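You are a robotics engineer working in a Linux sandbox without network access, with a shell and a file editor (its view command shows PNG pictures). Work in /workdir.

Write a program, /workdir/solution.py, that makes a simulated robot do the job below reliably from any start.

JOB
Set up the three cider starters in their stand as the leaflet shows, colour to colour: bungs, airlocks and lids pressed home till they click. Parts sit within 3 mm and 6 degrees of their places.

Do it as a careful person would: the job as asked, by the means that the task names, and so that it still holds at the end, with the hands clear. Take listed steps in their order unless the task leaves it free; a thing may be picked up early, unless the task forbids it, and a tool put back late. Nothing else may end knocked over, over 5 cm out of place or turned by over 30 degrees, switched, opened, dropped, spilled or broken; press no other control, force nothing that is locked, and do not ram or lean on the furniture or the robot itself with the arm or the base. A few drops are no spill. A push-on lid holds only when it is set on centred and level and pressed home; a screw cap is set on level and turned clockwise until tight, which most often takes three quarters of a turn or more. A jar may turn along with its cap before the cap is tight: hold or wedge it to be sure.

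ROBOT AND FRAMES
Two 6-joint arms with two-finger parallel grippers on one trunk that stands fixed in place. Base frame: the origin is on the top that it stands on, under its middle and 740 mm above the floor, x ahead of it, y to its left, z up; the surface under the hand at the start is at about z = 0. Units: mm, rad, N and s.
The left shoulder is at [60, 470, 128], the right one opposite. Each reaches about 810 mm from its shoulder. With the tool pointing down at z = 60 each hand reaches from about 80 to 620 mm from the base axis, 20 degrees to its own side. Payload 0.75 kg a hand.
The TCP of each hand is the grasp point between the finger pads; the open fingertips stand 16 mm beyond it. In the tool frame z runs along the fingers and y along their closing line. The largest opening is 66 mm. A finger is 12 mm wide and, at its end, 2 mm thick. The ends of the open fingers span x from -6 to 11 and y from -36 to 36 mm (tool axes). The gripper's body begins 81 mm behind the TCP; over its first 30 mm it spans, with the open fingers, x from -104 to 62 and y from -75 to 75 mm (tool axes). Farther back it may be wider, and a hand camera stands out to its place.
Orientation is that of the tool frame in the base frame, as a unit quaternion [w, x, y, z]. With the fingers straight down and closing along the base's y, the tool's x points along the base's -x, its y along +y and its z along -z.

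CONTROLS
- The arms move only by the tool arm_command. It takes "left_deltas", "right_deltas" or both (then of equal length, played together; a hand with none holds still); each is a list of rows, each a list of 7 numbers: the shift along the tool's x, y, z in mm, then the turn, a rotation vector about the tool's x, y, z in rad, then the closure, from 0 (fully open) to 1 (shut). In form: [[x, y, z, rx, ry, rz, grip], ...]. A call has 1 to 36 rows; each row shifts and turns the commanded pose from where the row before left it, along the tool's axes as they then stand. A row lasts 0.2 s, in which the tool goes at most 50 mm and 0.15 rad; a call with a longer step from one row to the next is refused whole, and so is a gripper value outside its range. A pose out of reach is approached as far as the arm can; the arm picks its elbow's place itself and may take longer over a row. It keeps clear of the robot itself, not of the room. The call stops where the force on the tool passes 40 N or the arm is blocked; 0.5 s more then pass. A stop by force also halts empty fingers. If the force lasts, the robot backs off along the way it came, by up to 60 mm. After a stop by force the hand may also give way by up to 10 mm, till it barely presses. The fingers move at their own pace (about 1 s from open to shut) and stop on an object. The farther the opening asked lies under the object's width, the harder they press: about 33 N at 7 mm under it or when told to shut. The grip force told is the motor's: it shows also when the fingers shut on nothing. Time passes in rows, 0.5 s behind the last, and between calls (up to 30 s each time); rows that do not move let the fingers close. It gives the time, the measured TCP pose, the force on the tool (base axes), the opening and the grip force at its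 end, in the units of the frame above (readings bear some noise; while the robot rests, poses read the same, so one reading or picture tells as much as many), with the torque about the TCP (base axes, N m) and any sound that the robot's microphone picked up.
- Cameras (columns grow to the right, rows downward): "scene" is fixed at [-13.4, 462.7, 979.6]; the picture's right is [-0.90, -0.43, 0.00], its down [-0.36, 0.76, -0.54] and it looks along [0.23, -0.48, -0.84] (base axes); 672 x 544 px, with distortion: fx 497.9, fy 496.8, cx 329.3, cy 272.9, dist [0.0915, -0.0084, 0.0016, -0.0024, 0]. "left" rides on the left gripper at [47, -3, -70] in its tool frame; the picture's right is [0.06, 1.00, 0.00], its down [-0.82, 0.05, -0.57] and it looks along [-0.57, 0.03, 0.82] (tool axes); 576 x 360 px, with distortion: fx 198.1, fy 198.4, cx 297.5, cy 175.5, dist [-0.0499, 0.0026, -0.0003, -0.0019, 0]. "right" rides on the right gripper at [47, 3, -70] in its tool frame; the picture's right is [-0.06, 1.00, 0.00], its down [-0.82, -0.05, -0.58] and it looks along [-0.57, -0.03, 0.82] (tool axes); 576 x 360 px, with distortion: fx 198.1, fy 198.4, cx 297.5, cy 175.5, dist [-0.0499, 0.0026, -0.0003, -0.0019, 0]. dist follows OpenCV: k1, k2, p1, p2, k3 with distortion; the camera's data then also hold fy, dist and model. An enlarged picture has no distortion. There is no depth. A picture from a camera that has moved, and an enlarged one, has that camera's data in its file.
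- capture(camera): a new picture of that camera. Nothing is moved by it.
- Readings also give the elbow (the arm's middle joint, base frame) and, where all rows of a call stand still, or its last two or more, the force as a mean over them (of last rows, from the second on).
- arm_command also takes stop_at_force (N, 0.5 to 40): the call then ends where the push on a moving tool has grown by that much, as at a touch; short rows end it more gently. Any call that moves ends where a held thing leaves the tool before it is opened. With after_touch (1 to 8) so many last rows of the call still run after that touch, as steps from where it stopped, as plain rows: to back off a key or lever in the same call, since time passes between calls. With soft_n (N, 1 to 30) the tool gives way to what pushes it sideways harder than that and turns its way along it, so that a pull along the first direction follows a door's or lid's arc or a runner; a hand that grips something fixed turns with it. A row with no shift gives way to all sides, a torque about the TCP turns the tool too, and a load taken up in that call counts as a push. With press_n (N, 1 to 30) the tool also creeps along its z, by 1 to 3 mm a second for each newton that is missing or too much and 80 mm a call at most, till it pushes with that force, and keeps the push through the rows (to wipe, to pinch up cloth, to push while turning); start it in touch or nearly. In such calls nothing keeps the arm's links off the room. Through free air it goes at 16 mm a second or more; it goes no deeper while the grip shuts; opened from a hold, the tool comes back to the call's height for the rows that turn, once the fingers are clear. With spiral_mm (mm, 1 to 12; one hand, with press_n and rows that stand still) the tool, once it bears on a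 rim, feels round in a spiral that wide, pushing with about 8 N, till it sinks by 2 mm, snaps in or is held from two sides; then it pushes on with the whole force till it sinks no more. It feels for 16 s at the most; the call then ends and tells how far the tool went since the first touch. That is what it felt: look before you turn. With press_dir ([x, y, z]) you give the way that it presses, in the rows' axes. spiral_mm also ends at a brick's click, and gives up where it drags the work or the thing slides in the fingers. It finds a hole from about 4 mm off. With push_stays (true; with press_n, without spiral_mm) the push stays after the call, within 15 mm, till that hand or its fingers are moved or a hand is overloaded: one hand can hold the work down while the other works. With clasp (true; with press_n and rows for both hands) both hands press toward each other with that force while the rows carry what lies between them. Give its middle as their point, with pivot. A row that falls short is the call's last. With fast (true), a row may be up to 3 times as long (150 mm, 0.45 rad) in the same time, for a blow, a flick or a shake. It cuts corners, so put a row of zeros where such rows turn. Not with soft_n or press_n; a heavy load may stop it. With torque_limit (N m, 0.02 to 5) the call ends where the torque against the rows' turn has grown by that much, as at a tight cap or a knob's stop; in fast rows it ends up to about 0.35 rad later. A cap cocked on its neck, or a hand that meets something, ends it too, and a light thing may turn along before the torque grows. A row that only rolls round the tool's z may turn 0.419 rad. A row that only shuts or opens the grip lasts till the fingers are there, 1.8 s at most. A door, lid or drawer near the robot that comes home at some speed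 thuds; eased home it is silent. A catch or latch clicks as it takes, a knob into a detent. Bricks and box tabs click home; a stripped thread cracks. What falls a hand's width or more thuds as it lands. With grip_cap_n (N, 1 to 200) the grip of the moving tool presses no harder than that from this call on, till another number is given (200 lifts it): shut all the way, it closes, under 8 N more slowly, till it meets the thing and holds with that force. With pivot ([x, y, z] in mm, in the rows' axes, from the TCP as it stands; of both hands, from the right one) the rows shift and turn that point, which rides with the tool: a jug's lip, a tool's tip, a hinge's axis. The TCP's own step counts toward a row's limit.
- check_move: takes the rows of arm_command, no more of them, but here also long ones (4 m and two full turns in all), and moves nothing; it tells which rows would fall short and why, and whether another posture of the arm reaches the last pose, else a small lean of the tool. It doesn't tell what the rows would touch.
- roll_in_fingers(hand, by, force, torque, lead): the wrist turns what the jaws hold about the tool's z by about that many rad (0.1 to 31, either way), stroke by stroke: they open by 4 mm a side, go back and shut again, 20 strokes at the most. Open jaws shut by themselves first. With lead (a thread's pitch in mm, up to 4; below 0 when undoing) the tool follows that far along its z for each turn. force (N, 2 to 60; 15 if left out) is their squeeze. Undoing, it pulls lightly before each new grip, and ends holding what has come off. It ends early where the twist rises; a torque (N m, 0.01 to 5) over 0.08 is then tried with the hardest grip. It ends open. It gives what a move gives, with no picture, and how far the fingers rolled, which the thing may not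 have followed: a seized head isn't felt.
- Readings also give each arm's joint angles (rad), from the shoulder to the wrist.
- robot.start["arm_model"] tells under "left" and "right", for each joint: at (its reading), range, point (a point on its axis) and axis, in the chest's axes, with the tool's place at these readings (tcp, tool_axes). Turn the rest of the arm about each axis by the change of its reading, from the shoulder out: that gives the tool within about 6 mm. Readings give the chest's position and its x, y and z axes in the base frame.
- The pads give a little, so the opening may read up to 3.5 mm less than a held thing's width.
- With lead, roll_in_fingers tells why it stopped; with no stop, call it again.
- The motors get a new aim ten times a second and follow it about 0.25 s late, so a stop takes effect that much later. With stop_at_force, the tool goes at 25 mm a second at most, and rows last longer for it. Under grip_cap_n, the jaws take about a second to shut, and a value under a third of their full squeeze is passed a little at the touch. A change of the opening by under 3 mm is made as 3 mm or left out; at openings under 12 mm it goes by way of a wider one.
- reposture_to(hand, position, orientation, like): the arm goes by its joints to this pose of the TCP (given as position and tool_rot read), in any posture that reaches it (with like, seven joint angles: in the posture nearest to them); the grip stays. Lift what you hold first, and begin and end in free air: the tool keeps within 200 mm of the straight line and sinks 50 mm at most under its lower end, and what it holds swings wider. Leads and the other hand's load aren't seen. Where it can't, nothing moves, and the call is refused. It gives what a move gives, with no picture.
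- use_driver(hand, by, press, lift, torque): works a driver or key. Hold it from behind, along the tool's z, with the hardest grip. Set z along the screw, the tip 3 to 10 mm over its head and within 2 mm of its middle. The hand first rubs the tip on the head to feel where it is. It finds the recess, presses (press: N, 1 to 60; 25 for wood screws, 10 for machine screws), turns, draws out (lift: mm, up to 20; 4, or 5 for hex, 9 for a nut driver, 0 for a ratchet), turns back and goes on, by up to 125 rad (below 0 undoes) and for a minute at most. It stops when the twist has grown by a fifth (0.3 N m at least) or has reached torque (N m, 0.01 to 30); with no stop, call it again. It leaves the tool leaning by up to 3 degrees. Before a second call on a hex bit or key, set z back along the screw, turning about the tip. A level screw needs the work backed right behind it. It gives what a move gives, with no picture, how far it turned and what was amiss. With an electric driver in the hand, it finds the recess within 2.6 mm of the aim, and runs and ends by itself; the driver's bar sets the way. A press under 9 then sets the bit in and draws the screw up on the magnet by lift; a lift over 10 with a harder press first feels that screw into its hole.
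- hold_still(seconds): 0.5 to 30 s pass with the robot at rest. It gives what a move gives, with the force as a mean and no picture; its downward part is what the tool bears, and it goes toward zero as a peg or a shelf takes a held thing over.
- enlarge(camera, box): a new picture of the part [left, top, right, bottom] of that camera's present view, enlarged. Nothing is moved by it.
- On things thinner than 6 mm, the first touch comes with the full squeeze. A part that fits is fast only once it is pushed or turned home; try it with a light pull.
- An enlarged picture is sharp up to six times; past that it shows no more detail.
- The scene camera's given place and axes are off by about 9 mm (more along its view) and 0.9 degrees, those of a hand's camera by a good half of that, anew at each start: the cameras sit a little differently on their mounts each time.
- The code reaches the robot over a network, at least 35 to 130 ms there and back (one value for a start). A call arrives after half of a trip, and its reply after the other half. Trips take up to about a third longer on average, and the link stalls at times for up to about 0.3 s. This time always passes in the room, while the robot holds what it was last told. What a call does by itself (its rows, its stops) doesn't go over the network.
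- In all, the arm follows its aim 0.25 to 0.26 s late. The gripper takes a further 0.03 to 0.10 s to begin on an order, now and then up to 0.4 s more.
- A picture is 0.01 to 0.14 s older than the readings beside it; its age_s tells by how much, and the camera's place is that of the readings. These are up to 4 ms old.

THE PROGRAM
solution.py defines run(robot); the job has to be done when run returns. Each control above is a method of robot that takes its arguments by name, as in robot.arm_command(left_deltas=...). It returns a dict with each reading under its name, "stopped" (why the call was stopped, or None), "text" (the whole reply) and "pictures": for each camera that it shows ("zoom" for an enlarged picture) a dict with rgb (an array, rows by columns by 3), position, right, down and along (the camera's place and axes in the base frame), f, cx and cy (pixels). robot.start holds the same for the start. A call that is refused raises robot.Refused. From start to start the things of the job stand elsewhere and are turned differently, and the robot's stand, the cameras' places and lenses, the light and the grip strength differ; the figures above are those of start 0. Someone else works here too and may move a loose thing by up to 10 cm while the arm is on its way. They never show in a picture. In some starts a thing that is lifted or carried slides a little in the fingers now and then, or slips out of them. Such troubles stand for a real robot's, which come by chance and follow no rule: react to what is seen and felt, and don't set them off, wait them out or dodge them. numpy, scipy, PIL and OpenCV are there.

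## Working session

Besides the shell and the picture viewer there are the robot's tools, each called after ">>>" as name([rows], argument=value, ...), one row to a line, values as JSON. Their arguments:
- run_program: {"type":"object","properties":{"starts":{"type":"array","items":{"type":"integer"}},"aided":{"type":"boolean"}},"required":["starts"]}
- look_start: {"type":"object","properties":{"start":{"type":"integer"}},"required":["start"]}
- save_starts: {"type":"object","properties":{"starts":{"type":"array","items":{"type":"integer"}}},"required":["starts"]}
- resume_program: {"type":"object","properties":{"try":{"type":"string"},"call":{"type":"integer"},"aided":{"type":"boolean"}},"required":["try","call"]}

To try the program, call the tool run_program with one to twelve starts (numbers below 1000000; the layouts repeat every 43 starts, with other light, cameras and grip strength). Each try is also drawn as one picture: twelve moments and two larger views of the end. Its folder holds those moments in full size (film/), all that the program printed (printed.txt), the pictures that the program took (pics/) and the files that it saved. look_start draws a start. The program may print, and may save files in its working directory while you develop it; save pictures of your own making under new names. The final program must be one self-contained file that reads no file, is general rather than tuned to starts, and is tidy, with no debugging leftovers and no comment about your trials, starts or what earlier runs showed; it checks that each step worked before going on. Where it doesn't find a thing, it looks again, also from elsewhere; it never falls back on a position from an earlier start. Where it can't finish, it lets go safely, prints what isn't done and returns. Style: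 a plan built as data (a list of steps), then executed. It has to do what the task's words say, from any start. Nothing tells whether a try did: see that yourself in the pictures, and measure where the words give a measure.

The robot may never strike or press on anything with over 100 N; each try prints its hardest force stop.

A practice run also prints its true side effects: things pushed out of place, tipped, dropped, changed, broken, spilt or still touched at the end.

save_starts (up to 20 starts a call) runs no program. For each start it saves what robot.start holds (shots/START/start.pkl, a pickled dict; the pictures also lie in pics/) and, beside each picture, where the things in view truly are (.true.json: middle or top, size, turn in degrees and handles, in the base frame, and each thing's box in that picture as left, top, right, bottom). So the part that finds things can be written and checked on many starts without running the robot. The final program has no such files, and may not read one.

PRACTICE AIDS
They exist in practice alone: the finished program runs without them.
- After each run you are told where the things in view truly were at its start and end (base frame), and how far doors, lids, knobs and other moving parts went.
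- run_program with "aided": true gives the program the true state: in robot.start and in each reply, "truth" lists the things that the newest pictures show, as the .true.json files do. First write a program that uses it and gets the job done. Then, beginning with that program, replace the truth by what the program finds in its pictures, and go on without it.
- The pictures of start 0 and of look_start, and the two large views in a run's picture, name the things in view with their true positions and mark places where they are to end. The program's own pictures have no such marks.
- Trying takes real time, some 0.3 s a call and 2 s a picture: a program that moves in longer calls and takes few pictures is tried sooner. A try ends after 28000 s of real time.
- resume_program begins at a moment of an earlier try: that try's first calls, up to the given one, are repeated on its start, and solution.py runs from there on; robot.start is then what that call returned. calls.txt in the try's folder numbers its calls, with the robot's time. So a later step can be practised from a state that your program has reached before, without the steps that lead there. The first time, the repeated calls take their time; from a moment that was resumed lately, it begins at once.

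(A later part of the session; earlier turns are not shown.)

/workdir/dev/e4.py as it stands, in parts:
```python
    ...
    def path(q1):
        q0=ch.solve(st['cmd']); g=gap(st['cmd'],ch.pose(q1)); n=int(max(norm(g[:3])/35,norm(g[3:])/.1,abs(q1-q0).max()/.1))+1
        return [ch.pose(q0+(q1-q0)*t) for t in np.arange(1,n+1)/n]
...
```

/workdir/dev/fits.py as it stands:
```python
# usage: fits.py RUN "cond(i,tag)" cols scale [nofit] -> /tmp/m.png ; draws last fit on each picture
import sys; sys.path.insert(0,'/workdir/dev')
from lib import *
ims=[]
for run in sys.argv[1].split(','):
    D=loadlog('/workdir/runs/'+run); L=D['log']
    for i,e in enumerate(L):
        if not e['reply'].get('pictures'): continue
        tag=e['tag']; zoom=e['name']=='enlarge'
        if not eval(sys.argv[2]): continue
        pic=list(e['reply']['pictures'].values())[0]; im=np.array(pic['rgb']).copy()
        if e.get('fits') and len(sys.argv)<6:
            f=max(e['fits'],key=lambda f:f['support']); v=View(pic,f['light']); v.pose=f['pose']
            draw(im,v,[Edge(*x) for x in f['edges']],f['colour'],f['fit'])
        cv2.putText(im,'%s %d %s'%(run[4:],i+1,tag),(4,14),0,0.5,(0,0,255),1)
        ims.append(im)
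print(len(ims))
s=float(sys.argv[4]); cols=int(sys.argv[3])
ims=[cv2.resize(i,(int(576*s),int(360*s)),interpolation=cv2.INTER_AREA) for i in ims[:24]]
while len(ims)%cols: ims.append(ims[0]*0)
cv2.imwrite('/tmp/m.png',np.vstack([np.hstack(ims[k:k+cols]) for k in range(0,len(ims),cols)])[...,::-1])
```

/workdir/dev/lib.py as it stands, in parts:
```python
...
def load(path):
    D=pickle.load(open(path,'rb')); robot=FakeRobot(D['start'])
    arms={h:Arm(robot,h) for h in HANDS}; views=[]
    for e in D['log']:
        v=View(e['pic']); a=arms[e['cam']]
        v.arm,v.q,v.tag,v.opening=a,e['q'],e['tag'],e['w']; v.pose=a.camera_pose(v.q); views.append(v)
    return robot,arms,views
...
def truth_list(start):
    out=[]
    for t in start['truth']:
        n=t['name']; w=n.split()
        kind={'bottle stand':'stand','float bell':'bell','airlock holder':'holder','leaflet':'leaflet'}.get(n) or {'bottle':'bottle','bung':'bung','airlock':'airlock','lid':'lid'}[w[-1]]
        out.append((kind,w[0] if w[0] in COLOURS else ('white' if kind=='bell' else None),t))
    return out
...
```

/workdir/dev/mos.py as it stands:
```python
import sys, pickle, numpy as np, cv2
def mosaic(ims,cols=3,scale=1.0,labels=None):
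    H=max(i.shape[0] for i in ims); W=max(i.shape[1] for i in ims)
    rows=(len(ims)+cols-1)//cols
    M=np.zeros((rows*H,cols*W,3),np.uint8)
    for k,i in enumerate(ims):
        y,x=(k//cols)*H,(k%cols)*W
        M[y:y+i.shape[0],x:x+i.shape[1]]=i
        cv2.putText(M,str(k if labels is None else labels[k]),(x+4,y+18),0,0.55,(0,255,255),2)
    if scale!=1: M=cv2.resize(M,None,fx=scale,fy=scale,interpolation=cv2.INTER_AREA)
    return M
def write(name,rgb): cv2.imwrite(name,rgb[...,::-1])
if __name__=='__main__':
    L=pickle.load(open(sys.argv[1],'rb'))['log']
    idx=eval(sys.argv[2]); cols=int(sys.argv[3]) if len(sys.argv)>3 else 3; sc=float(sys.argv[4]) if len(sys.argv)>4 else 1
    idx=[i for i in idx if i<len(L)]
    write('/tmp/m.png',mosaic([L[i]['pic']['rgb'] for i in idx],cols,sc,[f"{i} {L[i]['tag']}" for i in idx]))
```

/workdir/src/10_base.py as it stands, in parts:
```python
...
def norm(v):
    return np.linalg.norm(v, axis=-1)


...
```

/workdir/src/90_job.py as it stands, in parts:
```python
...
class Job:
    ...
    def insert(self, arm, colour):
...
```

>>> run_program(starts=[20,21,22,23,24,25,26,27,28,29,30,31])

```text
start 20: the program ran to its end; ended at 946 s after 795 calls; force stops 0; side effects: none; picture: runs/028_start20/film.png
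truly, at the start (base frame, mm): bottle stand middle [326.0, 95.0, 16.0], turned -91.0 degrees; yellow starter bottle middle [420.0, 420.0, 61.0], turned 89.0 degrees; float bell middle [419.0, 60.0, 17.0], turned 95.0 degrees; green starter bottle middle [450.0, 165.0, 61.0], turned 9.0 degrees; float bell middle [319.0, -321.0, 17.0], turned -43.0 degrees; red starter bottle middle [539.0, 538.0, 61.0], turned -87.0 degrees; float bell middle [87.0, 48.0, 17.0], turned 97.0 degrees; yellow bung middle [286.0, 288.0, 13.0], turned 3.0 degrees; yellow airlock middle [147.0, -114.0, 17.0], turned 74.0 degrees; yellow airlock lid middle [436.0, -21.0, 6.0], turned -62.0 degrees; green bung middle [440.0, 287.0, 13.0], turned 170.0 degrees; green airlock middle [483.0, -150.0, 17.0], turned -92.0 degrees; green airlock lid middle [38.0, -183.0, 6.0], turned 15.0 degrees; red bung middle [210.0, 335.0, 13.0], turned 109.0 degrees; red airlock middle [283.0, -181.0, 17.0], turned 137.0 degrees; red airlock lid middle [134.0, 121.0, 6.0], turned -51.0 degrees
truly, at the end (base frame, mm): bottle stand middle [326.0, 95.0, 16.0], turned -91.0 degrees; yellow starter bottle middle [332.0, 191.0, 69.0], turned 16.0 degrees; green starter bottle middle [329.0, 96.0, 69.0], turned 1.0 degrees; float bell middle [327.0, -2.0, 165.0], turned -131.0 degrees; red starter bottle middle [328.0, 0.0, 69.0], turned -93.0 degrees; yellow bung middle [332.0, 191.0, 131.0], turned -20.0 degrees; yellow airlock middle [332.0, 191.0, 157.0], turned 103.0 degrees; yellow airlock lid middle [332.0, 191.0, 189.0], turned 155.0 degrees; green bung middle [329.0, 96.0, 131.0], turned 143.0 degrees; green airlock middle [329.0, 96.0, 157.0], turned -136.0 degrees; green airlock lid middle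 [329.0, 96.0, 189.0], turned -157.0 degrees; red bung middle [328.0, 0.0, 131.0], turned -134.0 degrees; red airlock middle [328.0, 0.0, 157.0], turned -86.0 degrees; red airlock lid middle [328.0, 0.0, 189.0], turned 106.0 degrees; airlock holder middle [390.0, -200.0, 13.0], turned -90.0 degrees
Trouble: the stand is out of sight
Trouble: the stand is out of sight
All three starters are set up.

start 21: the program ran to its end; ended at 877 s after 827 calls; force stops 0; side effects: none; picture: runs/028_start21/film.png
truly, at the start (base frame, mm): bottle stand middle [269.0, 120.0, 16.0], turned -174.0 degrees; yellow starter bottle middle [335.0, 319.0, 61.0], turned 0.0 degrees; float bell middle [356.0, -28.0, 17.0], turned -47.0 degrees; green starter bottle middle [349.0, 423.0, 61.0], turned -142.0 degrees; float bell middle [352.0, 14.0, 17.0], turned -86.0 degrees; red starter bottle middle [59.0, 308.0, 61.0], turned 3.0 degrees; float bell middle [451.0, -49.0, 17.0], turned 161.0 degrees; yellow bung middle [404.0, 307.0, 13.0], turned -126.0 degrees; yellow airlock middle [335.0, -300.0, 17.0], turned -55.0 degrees; yellow airlock lid middle [274.0, -384.0, 6.0], turned -14.0 degrees; green bung middle [408.0, 241.0, 13.0], turned 27.0 degrees; green airlock middle [190.0, -117.0, 17.0], turned -135.0 degrees; green airlock lid middle [258.0, -295.0, 6.0], turned 21.0 degrees; red bung middle [258.0, 283.0, 13.0], turned -151.0 degrees; red airlock middle [274.0, -134.0, 17.0], turned 13.0 degrees; red airlock lid middle [360.0, -96.0, 6.0], turned 25.0 degrees
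truly, at the end (base frame, mm): bottle stand middle [269.0, 120.0, 16.0], turned -174.0 degrees; yellow starter bottle middle [363.0, 126.0, 69.0], turned 13.0 degrees; float bell middle [267.0, 114.0, 165.0], turned -41.0 degrees; green starter bottle middle [268.0, 116.0, 69.0], turned -142.0 degrees; float bell middle [362.0, 128.0, 165.0], turned -89.0 degrees; red starter bottle middle [175.0, 107.0, 69.0], turned 173.0 degrees; yellow bung middle [363.0, 126.0, 131.0], turned -141.0 degrees; yellow airlock middle [363.0, 126.0, 157.0], turned -108.0 degrees; yellow airlock lid middle [363.0, 126.0, 189.0], turned 72.0 degrees; green bung middle [268.0, 116.0, 131.0], turned 2.0 degrees; green airlock middle [268.0, 116.0, 157.0], turned -139.0 degrees; green airlock lid middle [268.0, 116.0, 189.0], turned -179.0 degrees; red bung middle [175.0, 107.0, 131.0], turned 178.0 degrees; red airlock middle [175.0, 107.0, 157.0], turned 135.0 degrees; red airlock lid middle [175.0, 107.0, 189.0], turned -171.0 degrees; airlock holder middle [440.0, -250.0, 13.0], turned -90.0 degrees
Trouble: the red airlock is not where it was
All three starters are set up.

start 22: the program ran to its end; ended at 776 s after 751 calls; force stops 0; side effects: none; picture: runs/028_start22/film.png
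truly, at the start (base frame, mm): bottle stand middle [351.0, 166.0, 16.0], turned 0.0 degrees; yellow starter bottle middle [308.0, 445.0, 61.0], turned 176.0 degrees; float bell middle [204.0, -8.0, 17.0], turned -96.0 degrees; green starter bottle middle [547.0, 480.0, 61.0], turned 148.0 degrees; float bell middle [388.0, 77.0, 17.0], turned -38.0 degrees; red starter bottle middle [397.0, 306.0, 61.0], turned -139.0 degrees; float bell middle [216.0, -210.0, 17.0], turned 74.0 degrees; yellow bung middle [187.0, 257.0, 13.0], turned -118.0 degrees; yellow airlock middle [508.0, -255.0, 17.0], turned -169.0 degrees; yellow airlock lid middle [87.0, 42.0, 6.0], turned 103.0 degrees; green bung middle [248.0, 372.0, 13.0], turned 38.0 degrees; green airlock middle [559.0, -95.0, 17.0], turned -138.0 degrees; green airlock lid middle [249.0, -101.0, 6.0], turned 52.0 degrees; red bung middle [216.0, 452.0, 13.0], turned -128.0 degrees; red airlock middle [295.0, 41.0, 17.0], turned -160.0 degrees; red airlock lid middle [150.0, -118.0, 6.0], turned 23.0 degrees
truly, at the end (base frame, mm): bottle stand middle [351.0, 166.0, 16.0], turned 0.0 degrees; yellow starter bottle middle [255.0, 169.0, 69.0], turned 133.0 degrees; green starter bottle middle [351.0, 169.0, 69.0], turned 102.0 degrees; red starter bottle middle [446.0, 170.0, 69.0], turned -154.0 degrees; float bell middle [447.0, 168.0, 165.0], turned 110.0 degrees; yellow airlock middle [255.0, 169.0, 157.0], turned -142.0 degrees; yellow airlock lid middle [255.0, 169.0, 189.0], turned 175.0 degrees; green bung middle [351.0, 169.0, 131.0], turned 18.0 degrees; green airlock middle [351.0, 169.0, 157.0], turned -74.0 degrees; green airlock lid middle [351.0, 169.0, 189.0], turned 75.0 degrees; red bung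 middle [446.0, 170.0, 131.0], turned -72.0 degrees; red airlock middle [446.0, 170.0, 157.0], turned 119.0 degrees; red airlock lid middle [446.0, 170.0, 189.0], turned 69.0 degrees; airlock holder middle [440.0, -150.0, 13.0], turned -90.0 degrees
All three starters are set up.

start 23: the program ran to its end; ended at 937 s after 834 calls; force stops 0; side effects: none; picture: runs/028_start23/film.png
truly, at the start (base frame, mm): bottle stand middle [389.0, 75.0, 16.0], turned 90.0 degrees; yellow starter bottle middle [463.0, 362.0, 61.0], turned -7.0 degrees; float bell middle [528.0, 47.0, 17.0], turned -38.0 degrees; green starter bottle middle [506.0, -31.0, 61.0], turned 37.0 degrees; float bell middle [118.0, -253.0, 17.0], turned 154.0 degrees; red starter bottle middle [256.0, 105.0, 61.0], turned 3.0 degrees; float bell middle [295.0, -256.0, 17.0], turned -102.0 degrees; yellow bung middle [245.0, 335.0, 13.0], turned -100.0 degrees; yellow airlock middle [363.0, -286.0, 17.0], turned -89.0 degrees; yellow airlock lid middle [490.0, -162.0, 6.0], turned -65.0 degrees; green bung middle [475.0, 279.0, 13.0], turned -153.0 degrees; green airlock middle [209.0, -135.0, 17.0], turned 25.0 degrees; green airlock lid middle [174.0, -62.0, 6.0], turned -66.0 degrees; red bung middle [496.0, 108.0, 13.0], turned -148.0 degrees; red airlock middle [311.0, -396.0, 17.0], turned -13.0 degrees; red airlock lid middle [306.0, -141.0, 6.0], turned 102.0 degrees
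truly, at the end (base frame, mm): bottle stand middle [389.0, 74.0, 16.0], turned 90.0 degrees; yellow starter bottle middle [383.0, -21.0, 69.0], turned -38.0 degrees; green starter bottle middle [384.0, 76.0, 69.0], turned 92.0 degrees; float bell middle [385.0, 173.0, 165.0], turned -153.0 degrees; red starter bottle middle [385.0, 170.0, 69.0], turned 14.0 degrees; yellow bung middle [383.0, -21.0, 131.0], turned 104.0 degrees; yellow airlock middle [383.0, -21.0, 157.0], turned -151.0 degrees; yellow airlock lid middle [383.0, -21.0, 189.0], turned -64.0 degrees; green bung middle [384.0, 76.0, 131.0], turned 179.0 degrees; green airlock middle [384.0, 76.0, 157.0], turned -151.0 degrees; green airlock lid middle [384.0, 76.0, 189.0], turned -52.0 degrees; red bung middle [385.0, 170.0, 131.0], turned -164.0 degrees; red airlock middle [385.0, 170.0, 157.0], turned -153.0 degrees; red airlock lid middle [385.0, 170.0, 189.0], turned 140.0 degrees; airlock holder middle [440.0, -300.0, 13.0], turned -90.0 degrees
All three starters are set up.

start 24: the program ran to its end; ended at 977 s after 827 calls; force stops 0; side effects: none; picture: runs/028_start24/film.png
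truly, at the start (base frame, mm): bottle stand middle [314.0, 146.0, 16.0], turned -82.0 degrees; yellow starter bottle middle [443.0, 313.0, 61.0], turned -7.0 degrees; float bell middle [597.0, -191.0, 17.0], turned -47.0 degrees; green starter bottle middle [498.0, 410.0, 61.0], turned 13.0 degrees; float bell middle [117.0, 44.0, 17.0], turned -122.0 degrees; red starter bottle middle [258.0, 571.0, 61.0], turned -85.0 degrees; float bell middle [240.0, -290.0, 17.0], turned 23.0 degrees; yellow bung middle [402.0, 437.0, 13.0], turned -88.0 degrees; yellow airlock middle [139.0, -216.0, 17.0], turned 102.0 degrees; yellow airlock lid middle [472.0, -60.0, 6.0], turned 103.0 degrees; green bung middle [233.0, 362.0, 13.0], turned -142.0 degrees; green airlock middle [226.0, -129.0, 17.0], turned -64.0 degrees; green airlock lid middle [157.0, -40.0, 6.0], turned 81.0 degrees; red bung middle [202.0, 178.0, 13.0], turned 3.0 degrees; red airlock middle [286.0, -140.0, 17.0], turned -105.0 degrees; red airlock lid middle [157.0, 98.0, 6.0], turned -90.0 degrees
truly, at the end (base frame, mm): bottle stand middle [314.0, 146.0, 16.0], turned -82.0 degrees; yellow starter bottle middle [304.0, 241.0, 69.0], turned -21.0 degrees; float bell middle [304.0, 242.0, 165.0], turned 28.0 degrees; green starter bottle middle [317.0, 147.0, 69.0], turned -47.0 degrees; red starter bottle middle [330.0, 54.0, 69.0], turned -177.0 degrees; yellow bung middle [304.0, 241.0, 131.0], turned -129.0 degrees; yellow airlock middle [304.0, 241.0, 157.0], turned -120.0 degrees; yellow airlock lid middle [304.0, 241.0, 189.0], turned 14.0 degrees; green bung middle [317.0, 147.0, 131.0], turned -155.0 degrees; green airlock middle [317.0, 147.0, 157.0], turned -147.0 degrees; green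 airlock lid middle [317.0, 147.0, 189.0], turned 109.0 degrees; red bung middle [330.0, 54.0, 131.0], turned 1.0 degrees; red airlock middle [330.0, 54.0, 157.0], turned -120.0 degrees; red airlock lid middle [330.0, 54.0, 189.0], turned -74.0 degrees; airlock holder middle [390.0, -150.0, 13.0], turned -90.0 degrees
Trouble: the right arm cannot get there
All three starters are set up.

start 25: the program ran to its end; ended at 937 s after 814 calls; force stops 0; side effects: none; picture: runs/028_start25/film.png
truly, at the start (base frame, mm): bottle stand middle [371.0, 32.0, 16.0], turned -90.0 degrees; yellow starter bottle middle [340.0, 535.0, 61.0], turned -103.0 degrees; float bell middle [477.0, -121.0, 17.0], turned 144.0 degrees; green starter bottle middle [485.0, 70.0, 61.0], turned -11.0 degrees; float bell middle [213.0, -279.0, 17.0], turned 162.0 degrees; red starter bottle middle [344.0, 268.0, 61.0], turned -75.0 degrees; float bell middle [242.0, -42.0, 17.0], turned -116.0 degrees; yellow bung middle [269.0, 47.0, 13.0], turned 37.0 degrees; yellow airlock middle [339.0, -340.0, 17.0], turned -126.0 degrees; yellow airlock lid middle [256.0, -187.0, 6.0], turned 178.0 degrees; green bung middle [453.0, 339.0, 13.0], turned -170.0 degrees; green airlock middle [490.0, -43.0, 17.0], turned 0.0 degrees; green airlock lid middle [185.0, 120.0, 6.0], turned 130.0 degrees; red bung middle [303.0, 379.0, 13.0], turned -97.0 degrees; red airlock middle [141.0, -240.0, 17.0], turned 74.0 degrees; red airlock lid middle [596.0, -315.0, 6.0], turned -55.0 degrees
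truly, at the end (base frame, mm): bottle stand middle [371.0, 32.0, 16.0], turned -90.0 degrees; yellow starter bottle middle [375.0, 127.0, 69.0], turned 151.0 degrees; float bell middle [374.0, -64.0, 165.0], turned 166.0 degrees; green starter bottle middle [375.0, 33.0, 69.0], turned -35.0 degrees; red starter bottle middle [373.0, -64.0, 69.0], turned -91.0 degrees; float bell middle [375.0, 32.0, 165.0], turned -97.0 degrees; yellow bung middle [375.0, 127.0, 131.0], turned 43.0 degrees; yellow airlock middle [375.0, 127.0, 157.0], turned -150.0 degrees; yellow airlock lid middle [375.0, 127.0, 189.0], turned -160.0 degrees; green bung middle [375.0, 33.0, 131.0], turned 156.0 degrees; green airlock middle [375.0, 33.0, 157.0], turned -160.0 degrees; green airlock lid middle [375.0, 33.0, 189.0], turned -75.0 degrees; red bung middle [373.0, -64.0, 131.0], turned 7.0 degrees; red airlock middle [373.0, -64.0, 157.0], turned -153.0 degrees; red airlock lid middle [373.0, -64.0, 189.0], turned -21.0 degrees; airlock holder middle [440.0, -250.0, 13.0], turned -90.0 degrees
All three starters are set up.

start 26: the program ran to its end; ended at 928 s after 829 calls; force stops 0; side effects: none; picture: runs/028_start26/film.png
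truly, at the start (base frame, mm): bottle stand middle [403.0, 53.0, 16.0], turned -179.0 degrees; yellow starter bottle middle [321.0, 255.0, 61.0], turned 109.0 degrees; float bell middle [243.0, -274.0, 17.0], turned -85.0 degrees; green starter bottle middle [438.0, 252.0, 61.0], turned 35.0 degrees; float bell middle [190.0, -36.0, 17.0], turned -144.0 degrees; red starter bottle middle [157.0, 311.0, 61.0], turned -167.0 degrees; float bell middle [465.0, -168.0, 17.0], turned 0.0 degrees; yellow bung middle [299.0, 383.0, 13.0], turned 91.0 degrees; yellow airlock middle [262.0, -189.0, 17.0], turned 103.0 degrees; yellow airlock lid middle [147.0, -265.0, 6.0], turned 118.0 degrees; green bung middle [195.0, 129.0, 13.0], turned -49.0 degrees; green airlock middle [531.0, -511.0, 17.0], turned 44.0 degrees; green airlock lid middle [236.0, -355.0, 6.0], turned -13.0 degrees; red bung middle [346.0, -159.0, 13.0], turned -37.0 degrees; red airlock middle [313.0, -330.0, 17.0], turned 41.0 degrees; red airlock lid middle [339.0, -62.0, 6.0], turned 155.0 degrees
truly, at the end (base frame, mm): bottle stand middle [403.0, 53.0, 16.0], turned -179.0 degrees; yellow starter bottle middle [497.0, 52.0, 69.0], turned 112.0 degrees; float bell middle [310.0, 48.0, 165.0], turned -173.0 degrees; green starter bottle middle [402.0, 50.0, 69.0], turned 19.0 degrees; float bell middle [403.0, 51.0, 165.0], turned -121.0 degrees; red starter bottle middle [307.0, 49.0, 69.0], turned -168.0 degrees; float bell middle [496.0, 52.0, 165.0], turned 57.0 degrees; yellow bung middle [497.0, 52.0, 131.0], turned -151.0 degrees; yellow airlock middle [497.0, 52.0, 157.0], turned -120.0 degrees; yellow airlock lid middle [497.0, 52.0, 189.0], turned -15.0 degrees; green bung middle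 [402.0, 50.0, 131.0], turned -34.0 degrees; green airlock middle [402.0, 50.0, 157.0], turned -99.0 degrees; green airlock lid middle [402.0, 50.0, 189.0], turned -118.0 degrees; red bung middle [307.0, 49.0, 131.0], turned -147.0 degrees; red airlock middle [307.0, 49.0, 157.0], turned -84.0 degrees; red airlock lid middle [307.0, 49.0, 189.0], turned 152.0 degrees
All three starters are set up.

start 27: the program ran to its end; ended at 923 s after 762 calls; force stops 0; side effects: none; picture: runs/028_start27/film.png
truly, at the start (base frame, mm): bottle stand middle [324.0, 20.0, 16.0], turned -97.0 degrees; yellow starter bottle middle [469.0, 153.0, 61.0], turned -2.0 degrees; float bell middle [465.0, -132.0, 17.0], turned -164.0 degrees; green starter bottle middle [235.0, 239.0, 61.0], turned -100.0 degrees; float bell middle [441.0, -21.0, 17.0], turned 119.0 degrees; float bell middle [202.0, -232.0, 17.0], turned -92.0 degrees; yellow bung middle [119.0, 352.0, 13.0], turned -96.0 degrees; yellow airlock middle [296.0, -302.0, 17.0], turned 168.0 degrees; yellow airlock lid middle [294.0, -372.0, 6.0], turned 72.0 degrees; green bung middle [510.0, 362.0, 13.0], turned 50.0 degrees; green airlock middle [146.0, 19.0, 17.0], turned -30.0 degrees; green airlock lid middle [146.0, 105.0, 6.0], turned 38.0 degrees; red bung middle [280.0, 338.0, 13.0], turned 54.0 degrees; red airlock middle [76.0, -115.0, 17.0], turned -125.0 degrees; red airlock lid middle [62.0, -214.0, 6.0], turned -103.0 degrees; airlock holder middle [390.0, -250.0, 13.0], turned -90.0 degrees
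truly, at the end (base frame, mm): bottle stand middle [324.0, 20.0, 16.0], turned -97.0 degrees; yellow starter bottle middle [339.0, 114.0, 69.0], turned -2.0 degrees; green starter bottle middle [327.0, 20.0, 69.0], turned -114.0 degrees; red starter bottle middle [315.0, -75.0, 69.0], turned -82.0 degrees; float bell middle [327.0, 19.0, 165.0], turned 138.0 degrees; yellow bung middle [339.0, 114.0, 131.0], turned -157.0 degrees; yellow airlock middle [339.0, 114.0, 157.0], turned -137.0 degrees; yellow airlock lid middle [339.0, 114.0, 189.0], turned -28.0 degrees; green bung middle [327.0, 20.0, 131.0], turned 20.0 degrees; green airlock middle [327.0, 20.0, 157.0], turned 152.0 degrees; green airlock lid middle [327.0, 20.0, 189.0], turned 57.0 degrees; red bung middle [315.0, -75.0, 131.0], turned -111.0 degrees; red airlock middle [315.0, -75.0, 157.0], turned -89.0 degrees; red airlock lid middle [315.0, -75.0, 189.0], turned 80.0 degrees; airlock holder middle [390.0, -250.0, 13.0], turned -90.0 degrees
All three starters are set up.

start 28: the program ran to its end; ended at 840 s after 766 calls; force stops 0; side effects: none; picture: runs/028_start28/film.png
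truly, at the start (base frame, mm): bottle stand middle [246.0, 65.0, 16.0], turned -5.0 degrees; yellow starter bottle middle [243.0, 288.0, 61.0], turned -75.0 degrees; float bell middle [250.0, -113.0, 17.0], turned -109.0 degrees; green starter bottle middle [340.0, 215.0, 61.0], turned -90.0 degrees; float bell middle [480.0, -6.0, 17.0], turned 90.0 degrees; red starter bottle middle [452.0, 107.0, 61.0], turned -88.0 degrees; float bell middle [234.0, -175.0, 17.0], turned -156.0 degrees; yellow bung middle [356.0, 346.0, 13.0], turned -31.0 degrees; yellow airlock middle [544.0, -358.0, 17.0], turned -20.0 degrees; yellow airlock lid middle [262.0, -242.0, 6.0], turned 39.0 degrees; green bung middle [211.0, 418.0, 13.0], turned 152.0 degrees; green airlock middle [184.0, -78.0, 17.0], turned 77.0 degrees; green airlock lid middle [478.0, -250.0, 6.0], turned 102.0 degrees; red bung middle [363.0, 459.0, 13.0], turned -31.0 degrees; red airlock middle [319.0, -80.0, 17.0], turned -158.0 degrees; red airlock lid middle [481.0, -111.0, 6.0], turned 62.0 degrees
truly, at the end (base frame, mm): bottle stand middle [246.0, 66.0, 16.0], turned -5.0 degrees; yellow starter bottle middle [151.0, 79.0, 69.0], turned -119.0 degrees; float bell middle [150.0, 79.0, 165.0], turned 140.0 degrees; green starter bottle middle [245.0, 71.0, 69.0], turned -72.0 degrees; float bell middle [247.0, 71.0, 165.0], turned 76.0 degrees; red starter bottle middle [340.0, 62.0, 69.0], turned -103.0 degrees; float bell middle [339.0, 63.0, 165.0], turned 76.0 degrees; yellow bung middle [151.0, 79.0, 131.0], turned -81.0 degrees; yellow airlock middle [151.0, 79.0, 157.0], turned -71.0 degrees; yellow airlock lid middle [151.0, 79.0, 189.0], turned -59.0 degrees; green bung middle [245.0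, 71.0, 131.0], turned 118.0 degrees; green airlock middle [245.0, 71.0, 157.0], turned -102.0 degrees; green airlock lid middle [245.0, 71.0, 189.0], turned 105.0 degrees; red bung middle [340.0, 62.0, 131.0], turned -94.0 degrees; red airlock middle [340.0, 62.0, 157.0], turned -86.0 degrees; red airlock lid middle [340.0, 62.0, 189.0], turned 63.0 degrees
Trouble: the right arm cannot get there
All three starters are set up.

start 29: the program ran to its end; ended at 1056 s after 866 calls; force stops 0; side effects: none; picture: runs/028_start29/film.png
truly, at the start (base frame, mm): bottle stand middle [331.0, 29.0, 16.0], turned -92.0 degrees; yellow starter bottle middle [239.0, 427.0, 61.0], turned 156.0 degrees; float bell middle [416.0, 95.0, 17.0], turned 30.0 degrees; green starter bottle middle [404.0, 446.0, 61.0], turned 147.0 degrees; float bell middle [483.0, 71.0, 17.0], turned 7.0 degrees; red starter bottle middle [171.0, 24.0, 61.0], turned 153.0 degrees; float bell middle [490.0, -209.0, 17.0], turned -132.0 degrees; yellow bung middle [432.0, 189.0, 13.0], turned -97.0 degrees; yellow airlock middle [456.0, -112.0, 17.0], turned 135.0 degrees; yellow airlock lid middle [99.0, -79.0, 6.0], turned -171.0 degrees; green bung middle [51.0, 161.0, 13.0], turned -103.0 degrees; green airlock middle [282.0, -160.0, 17.0], turned -178.0 degrees; green airlock lid middle [157.0, -280.0, 6.0], turned -84.0 degrees; red bung middle [479.0, 134.0, 13.0], turned 153.0 degrees; red airlock middle [447.0, -2.0, 17.0], turned 13.0 degrees; red airlock lid middle [232.0, -257.0, 6.0], turned 53.0 degrees
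truly, at the end (base frame, mm): bottle stand middle [331.0, 29.0, 16.0], turned -92.0 degrees; yellow starter bottle middle [338.0, 125.0, 69.0], turned 9.0 degrees; float bell middle [338.0, 124.0, 165.0], turned -39.0 degrees; green starter bottle middle [335.0, 29.0, 69.0], turned 73.0 degrees; red starter bottle middle [333.0, -67.0, 69.0], turned -1.0 degrees; float bell middle [334.0, -67.0, 165.0], turned -53.0 degrees; yellow bung middle [338.0, 125.0, 131.0], turned -117.0 degrees; yellow airlock middle [338.0, 125.0, 157.0], turned -152.0 degrees; yellow airlock lid middle [338.0, 125.0, 189.0], turned -123.0 degrees; green bung middle [335.0, 29.0, 131.0], turned -72.0 degrees; green airlock middle [335.0, 29.0, 157.0], turned 151.0 degrees; green airlock lid middle [335.0, 29.0, 189.0], turned 51.0 degrees; red bung middle [333.0, -67.0, 131.0], turned 119.0 degrees; red airlock middle [333.0, -67.0, 157.0], turned -140.0 degrees; red airlock lid middle [333.0, -67.0, 189.0], turned -172.0 degrees; airlock holder middle [325.0, -291.0, 13.0], turned -96.0 degrees
Trouble: stopped in row 4 (right hand): the held thing left the tool
All three starters are set up.

start 30: the program ran to its end; ended at 880 s after 787 calls; force stops 0; side effects: none; picture: runs/028_start30/film.png
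truly, at the start (base frame, mm): bottle stand middle [284.0, 137.0, 16.0], turned 5.0 degrees; yellow starter bottle middle [455.0, 308.0, 61.0], turned -3.0 degrees; float bell middle [315.0, -108.0, 17.0], turned 67.0 degrees; green starter bottle middle [213.0, 421.0, 61.0], turned 157.0 degrees; float bell middle [205.0, -104.0, 17.0], turned -62.0 degrees; red starter bottle middle [351.0, 319.0, 61.0], turned -155.0 degrees; float bell middle [327.0, -341.0, 17.0], turned -133.0 degrees; yellow bung middle [353.0, 453.0, 13.0], turned 64.0 degrees; yellow airlock middle [223.0, 5.0, 17.0], turned 20.0 degrees; yellow airlock lid middle [327.0, -223.0, 6.0], turned 33.0 degrees; green bung middle [340.0, 567.0, 13.0], turned -120.0 degrees; green airlock middle [443.0, -30.0, 17.0], turned -179.0 degrees; green airlock lid middle [438.0, -337.0, 6.0], turned -26.0 degrees; red bung middle [263.0, 296.0, 13.0], turned 52.0 degrees; red airlock middle [520.0, -49.0, 17.0], turned 85.0 degrees; red airlock lid middle [321.0, 29.0, 6.0], turned 12.0 degrees
truly, at the end (base frame, mm): bottle stand middle [284.0, 137.0, 16.0], turned 5.0 degrees; yellow starter bottle middle [187.0, 133.0, 69.0], turned -63.0 degrees; green starter bottle middle [283.0, 142.0, 69.0], turned 115.0 degrees; red starter bottle middle [378.0, 151.0, 69.0], turned -174.0 degrees; float bell middle [378.0, 151.0, 165.0], turned -62.0 degrees; yellow bung middle [187.0, 133.0, 131.0], turned -6.0 degrees; yellow airlock middle [187.0, 133.0, 157.0], turned 134.0 degrees; yellow airlock lid middle [187.0, 133.0, 189.0], turned -150.0 degrees; green bung middle [283.0, 142.0, 131.0], turned 161.0 degrees; green airlock middle [283.0, 142.0, 157.0], turned -95.0 degrees; green airlock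 lid middle [283.0, 142.0, 189.0], turned 75.0 degrees; red bung middle [378.0, 151.0, 131.0], turned 50.0 degrees; red airlock middle [378.0, 151.0, 157.0], turned 119.0 degrees; red airlock lid middle [378.0, 151.0, 189.0], turned 30.0 degrees; airlock holder middle [440.0, -200.0, 13.0], turned -90.0 degrees
All three starters are set up.

start 31: the program ran to its end; ended at 1092 s after 899 calls; force stops 0; side effects: none; picture: runs/028_start31/film.png
truly, at the start (base frame, mm): bottle stand middle [376.0, 87.0, 16.0], turned -90.0 degrees; yellow starter bottle middle [485.0, 299.0, 61.0], turned -171.0 degrees; float bell middle [152.0, -37.0, 17.0], turned -107.0 degrees; green starter bottle middle [413.0, 428.0, 61.0], turned 141.0 degrees; float bell middle [448.0, -114.0, 17.0], turned 111.0 degrees; red starter bottle middle [249.0, 37.0, 61.0], turned -95.0 degrees; float bell middle [480.0, 103.0, 17.0], turned 20.0 degrees; yellow bung middle [332.0, 356.0, 13.0], turned 135.0 degrees; yellow airlock middle [310.0, -260.0, 17.0], turned -148.0 degrees; yellow airlock lid middle [234.0, -386.0, 6.0], turned 131.0 degrees; green bung middle [213.0, 190.0, 13.0], turned 4.0 degrees; green airlock middle [122.0, -242.0, 17.0], turned -96.0 degrees; green airlock lid middle [269.0, -58.0, 6.0], turned -34.0 degrees; red bung middle [532.0, 140.0, 13.0], turned -108.0 degrees; red airlock middle [494.0, -184.0, 17.0], turned 85.0 degrees; red airlock lid middle [517.0, 3.0, 6.0], turned -100.0 degrees
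truly, at the end (base frame, mm): bottle stand middle [375.0, 86.0, 16.0], turned -90.0 degrees; yellow starter bottle middle [379.0, 182.0, 69.0], turned 129.0 degrees; green starter bottle middle [378.0, 87.0, 69.0], turned 65.0 degrees; float bell middle [380.0, 86.0, 165.0], turned -174.0 degrees; red starter bottle middle [378.0, -9.0, 69.0], turned -109.0 degrees; yellow bung middle [379.0, 182.0, 131.0], turned 117.0 degrees; yellow airlock middle [379.0, 182.0, 157.0], turned -137.0 degrees; yellow airlock lid middle [379.0, 182.0, 189.0], turned -153.0 degrees; green bung middle [378.0, 87.0, 131.0], turned 19.0 degrees; green airlock middle [378.0, 87.0, 157.0], turned -137.0 degrees; green airlock lid middle [378.0, 87.0, 189.0], turned -23.0 degrees; red bung middle [378.0, -9.0, 131.0], turned -119.0 degrees; red airlock middle [378.0, -9.0, 157.0], turned -144.0 degrees; red airlock lid middle [378.0, -9.0, 189.0], turned -49.0 degrees; airlock holder middle [440.0, -250.0, 13.0], turned -90.0 degrees
Trouble: the bell is not where it was
All three starters are set up.
```

```bash
cd /workdir && export OMP_NUM_THREADS=1 OPENBLAS_NUM_THREADS=1 && cat > /tmp/bo.py <<'E'
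import sys,os; sys.path.insert(0,'/workdir/dev')
from lib import *
from collections import Counter
C=Counter(); T=Counter(); ims=[]
for run in sorted(glob.glob('/workdir/runs/02[0-6]_start*')):
    if not os.path.exists(run+'/log.pkl'): continue
    try: D=pickle.load(open(run+'/log.pkl','rb'))
    except Exception: continue
    last={}
    for e in D['log']:
        TL=truth_list(e['reply'])
        A=[(c,np.array(t['centre'])) for k,c,t in TL if k=='airlock' and t['centre'][2]==157]
        for k,c,t in TL:
            if k=='bell' and abs(t['centre'][2]-165)<2:
                for col,a in A:
                    d=np.array(t['centre'])[:2]-a[:2]
                    if norm(d)<10: last[col]=(tuple(sorted(abs(d).astype(int).tolist(),reverse=True)),t['tilt'])
    for d,t in last.values(): C[d]+=1; T[t]+=1
print(sorted(C.items(),key=lambda x:np.hypot(*x[0]))); print(T)
E
python3 /tmp/bo.py; python3 dev/fits.py 026_start45,026_start57,026_start59,026_start61 "tag=='top bell' and zoom" 6 0.5 nofit
```

```text
[((0, 0), 11), ((1, 0), 32), ((1, 1), 22), ((2, 0), 8), ((2, 1), 15), ((2, 2), 4), ((3, 0), 4), ((3, 1), 2)]
Counter({0: 98})
26
```

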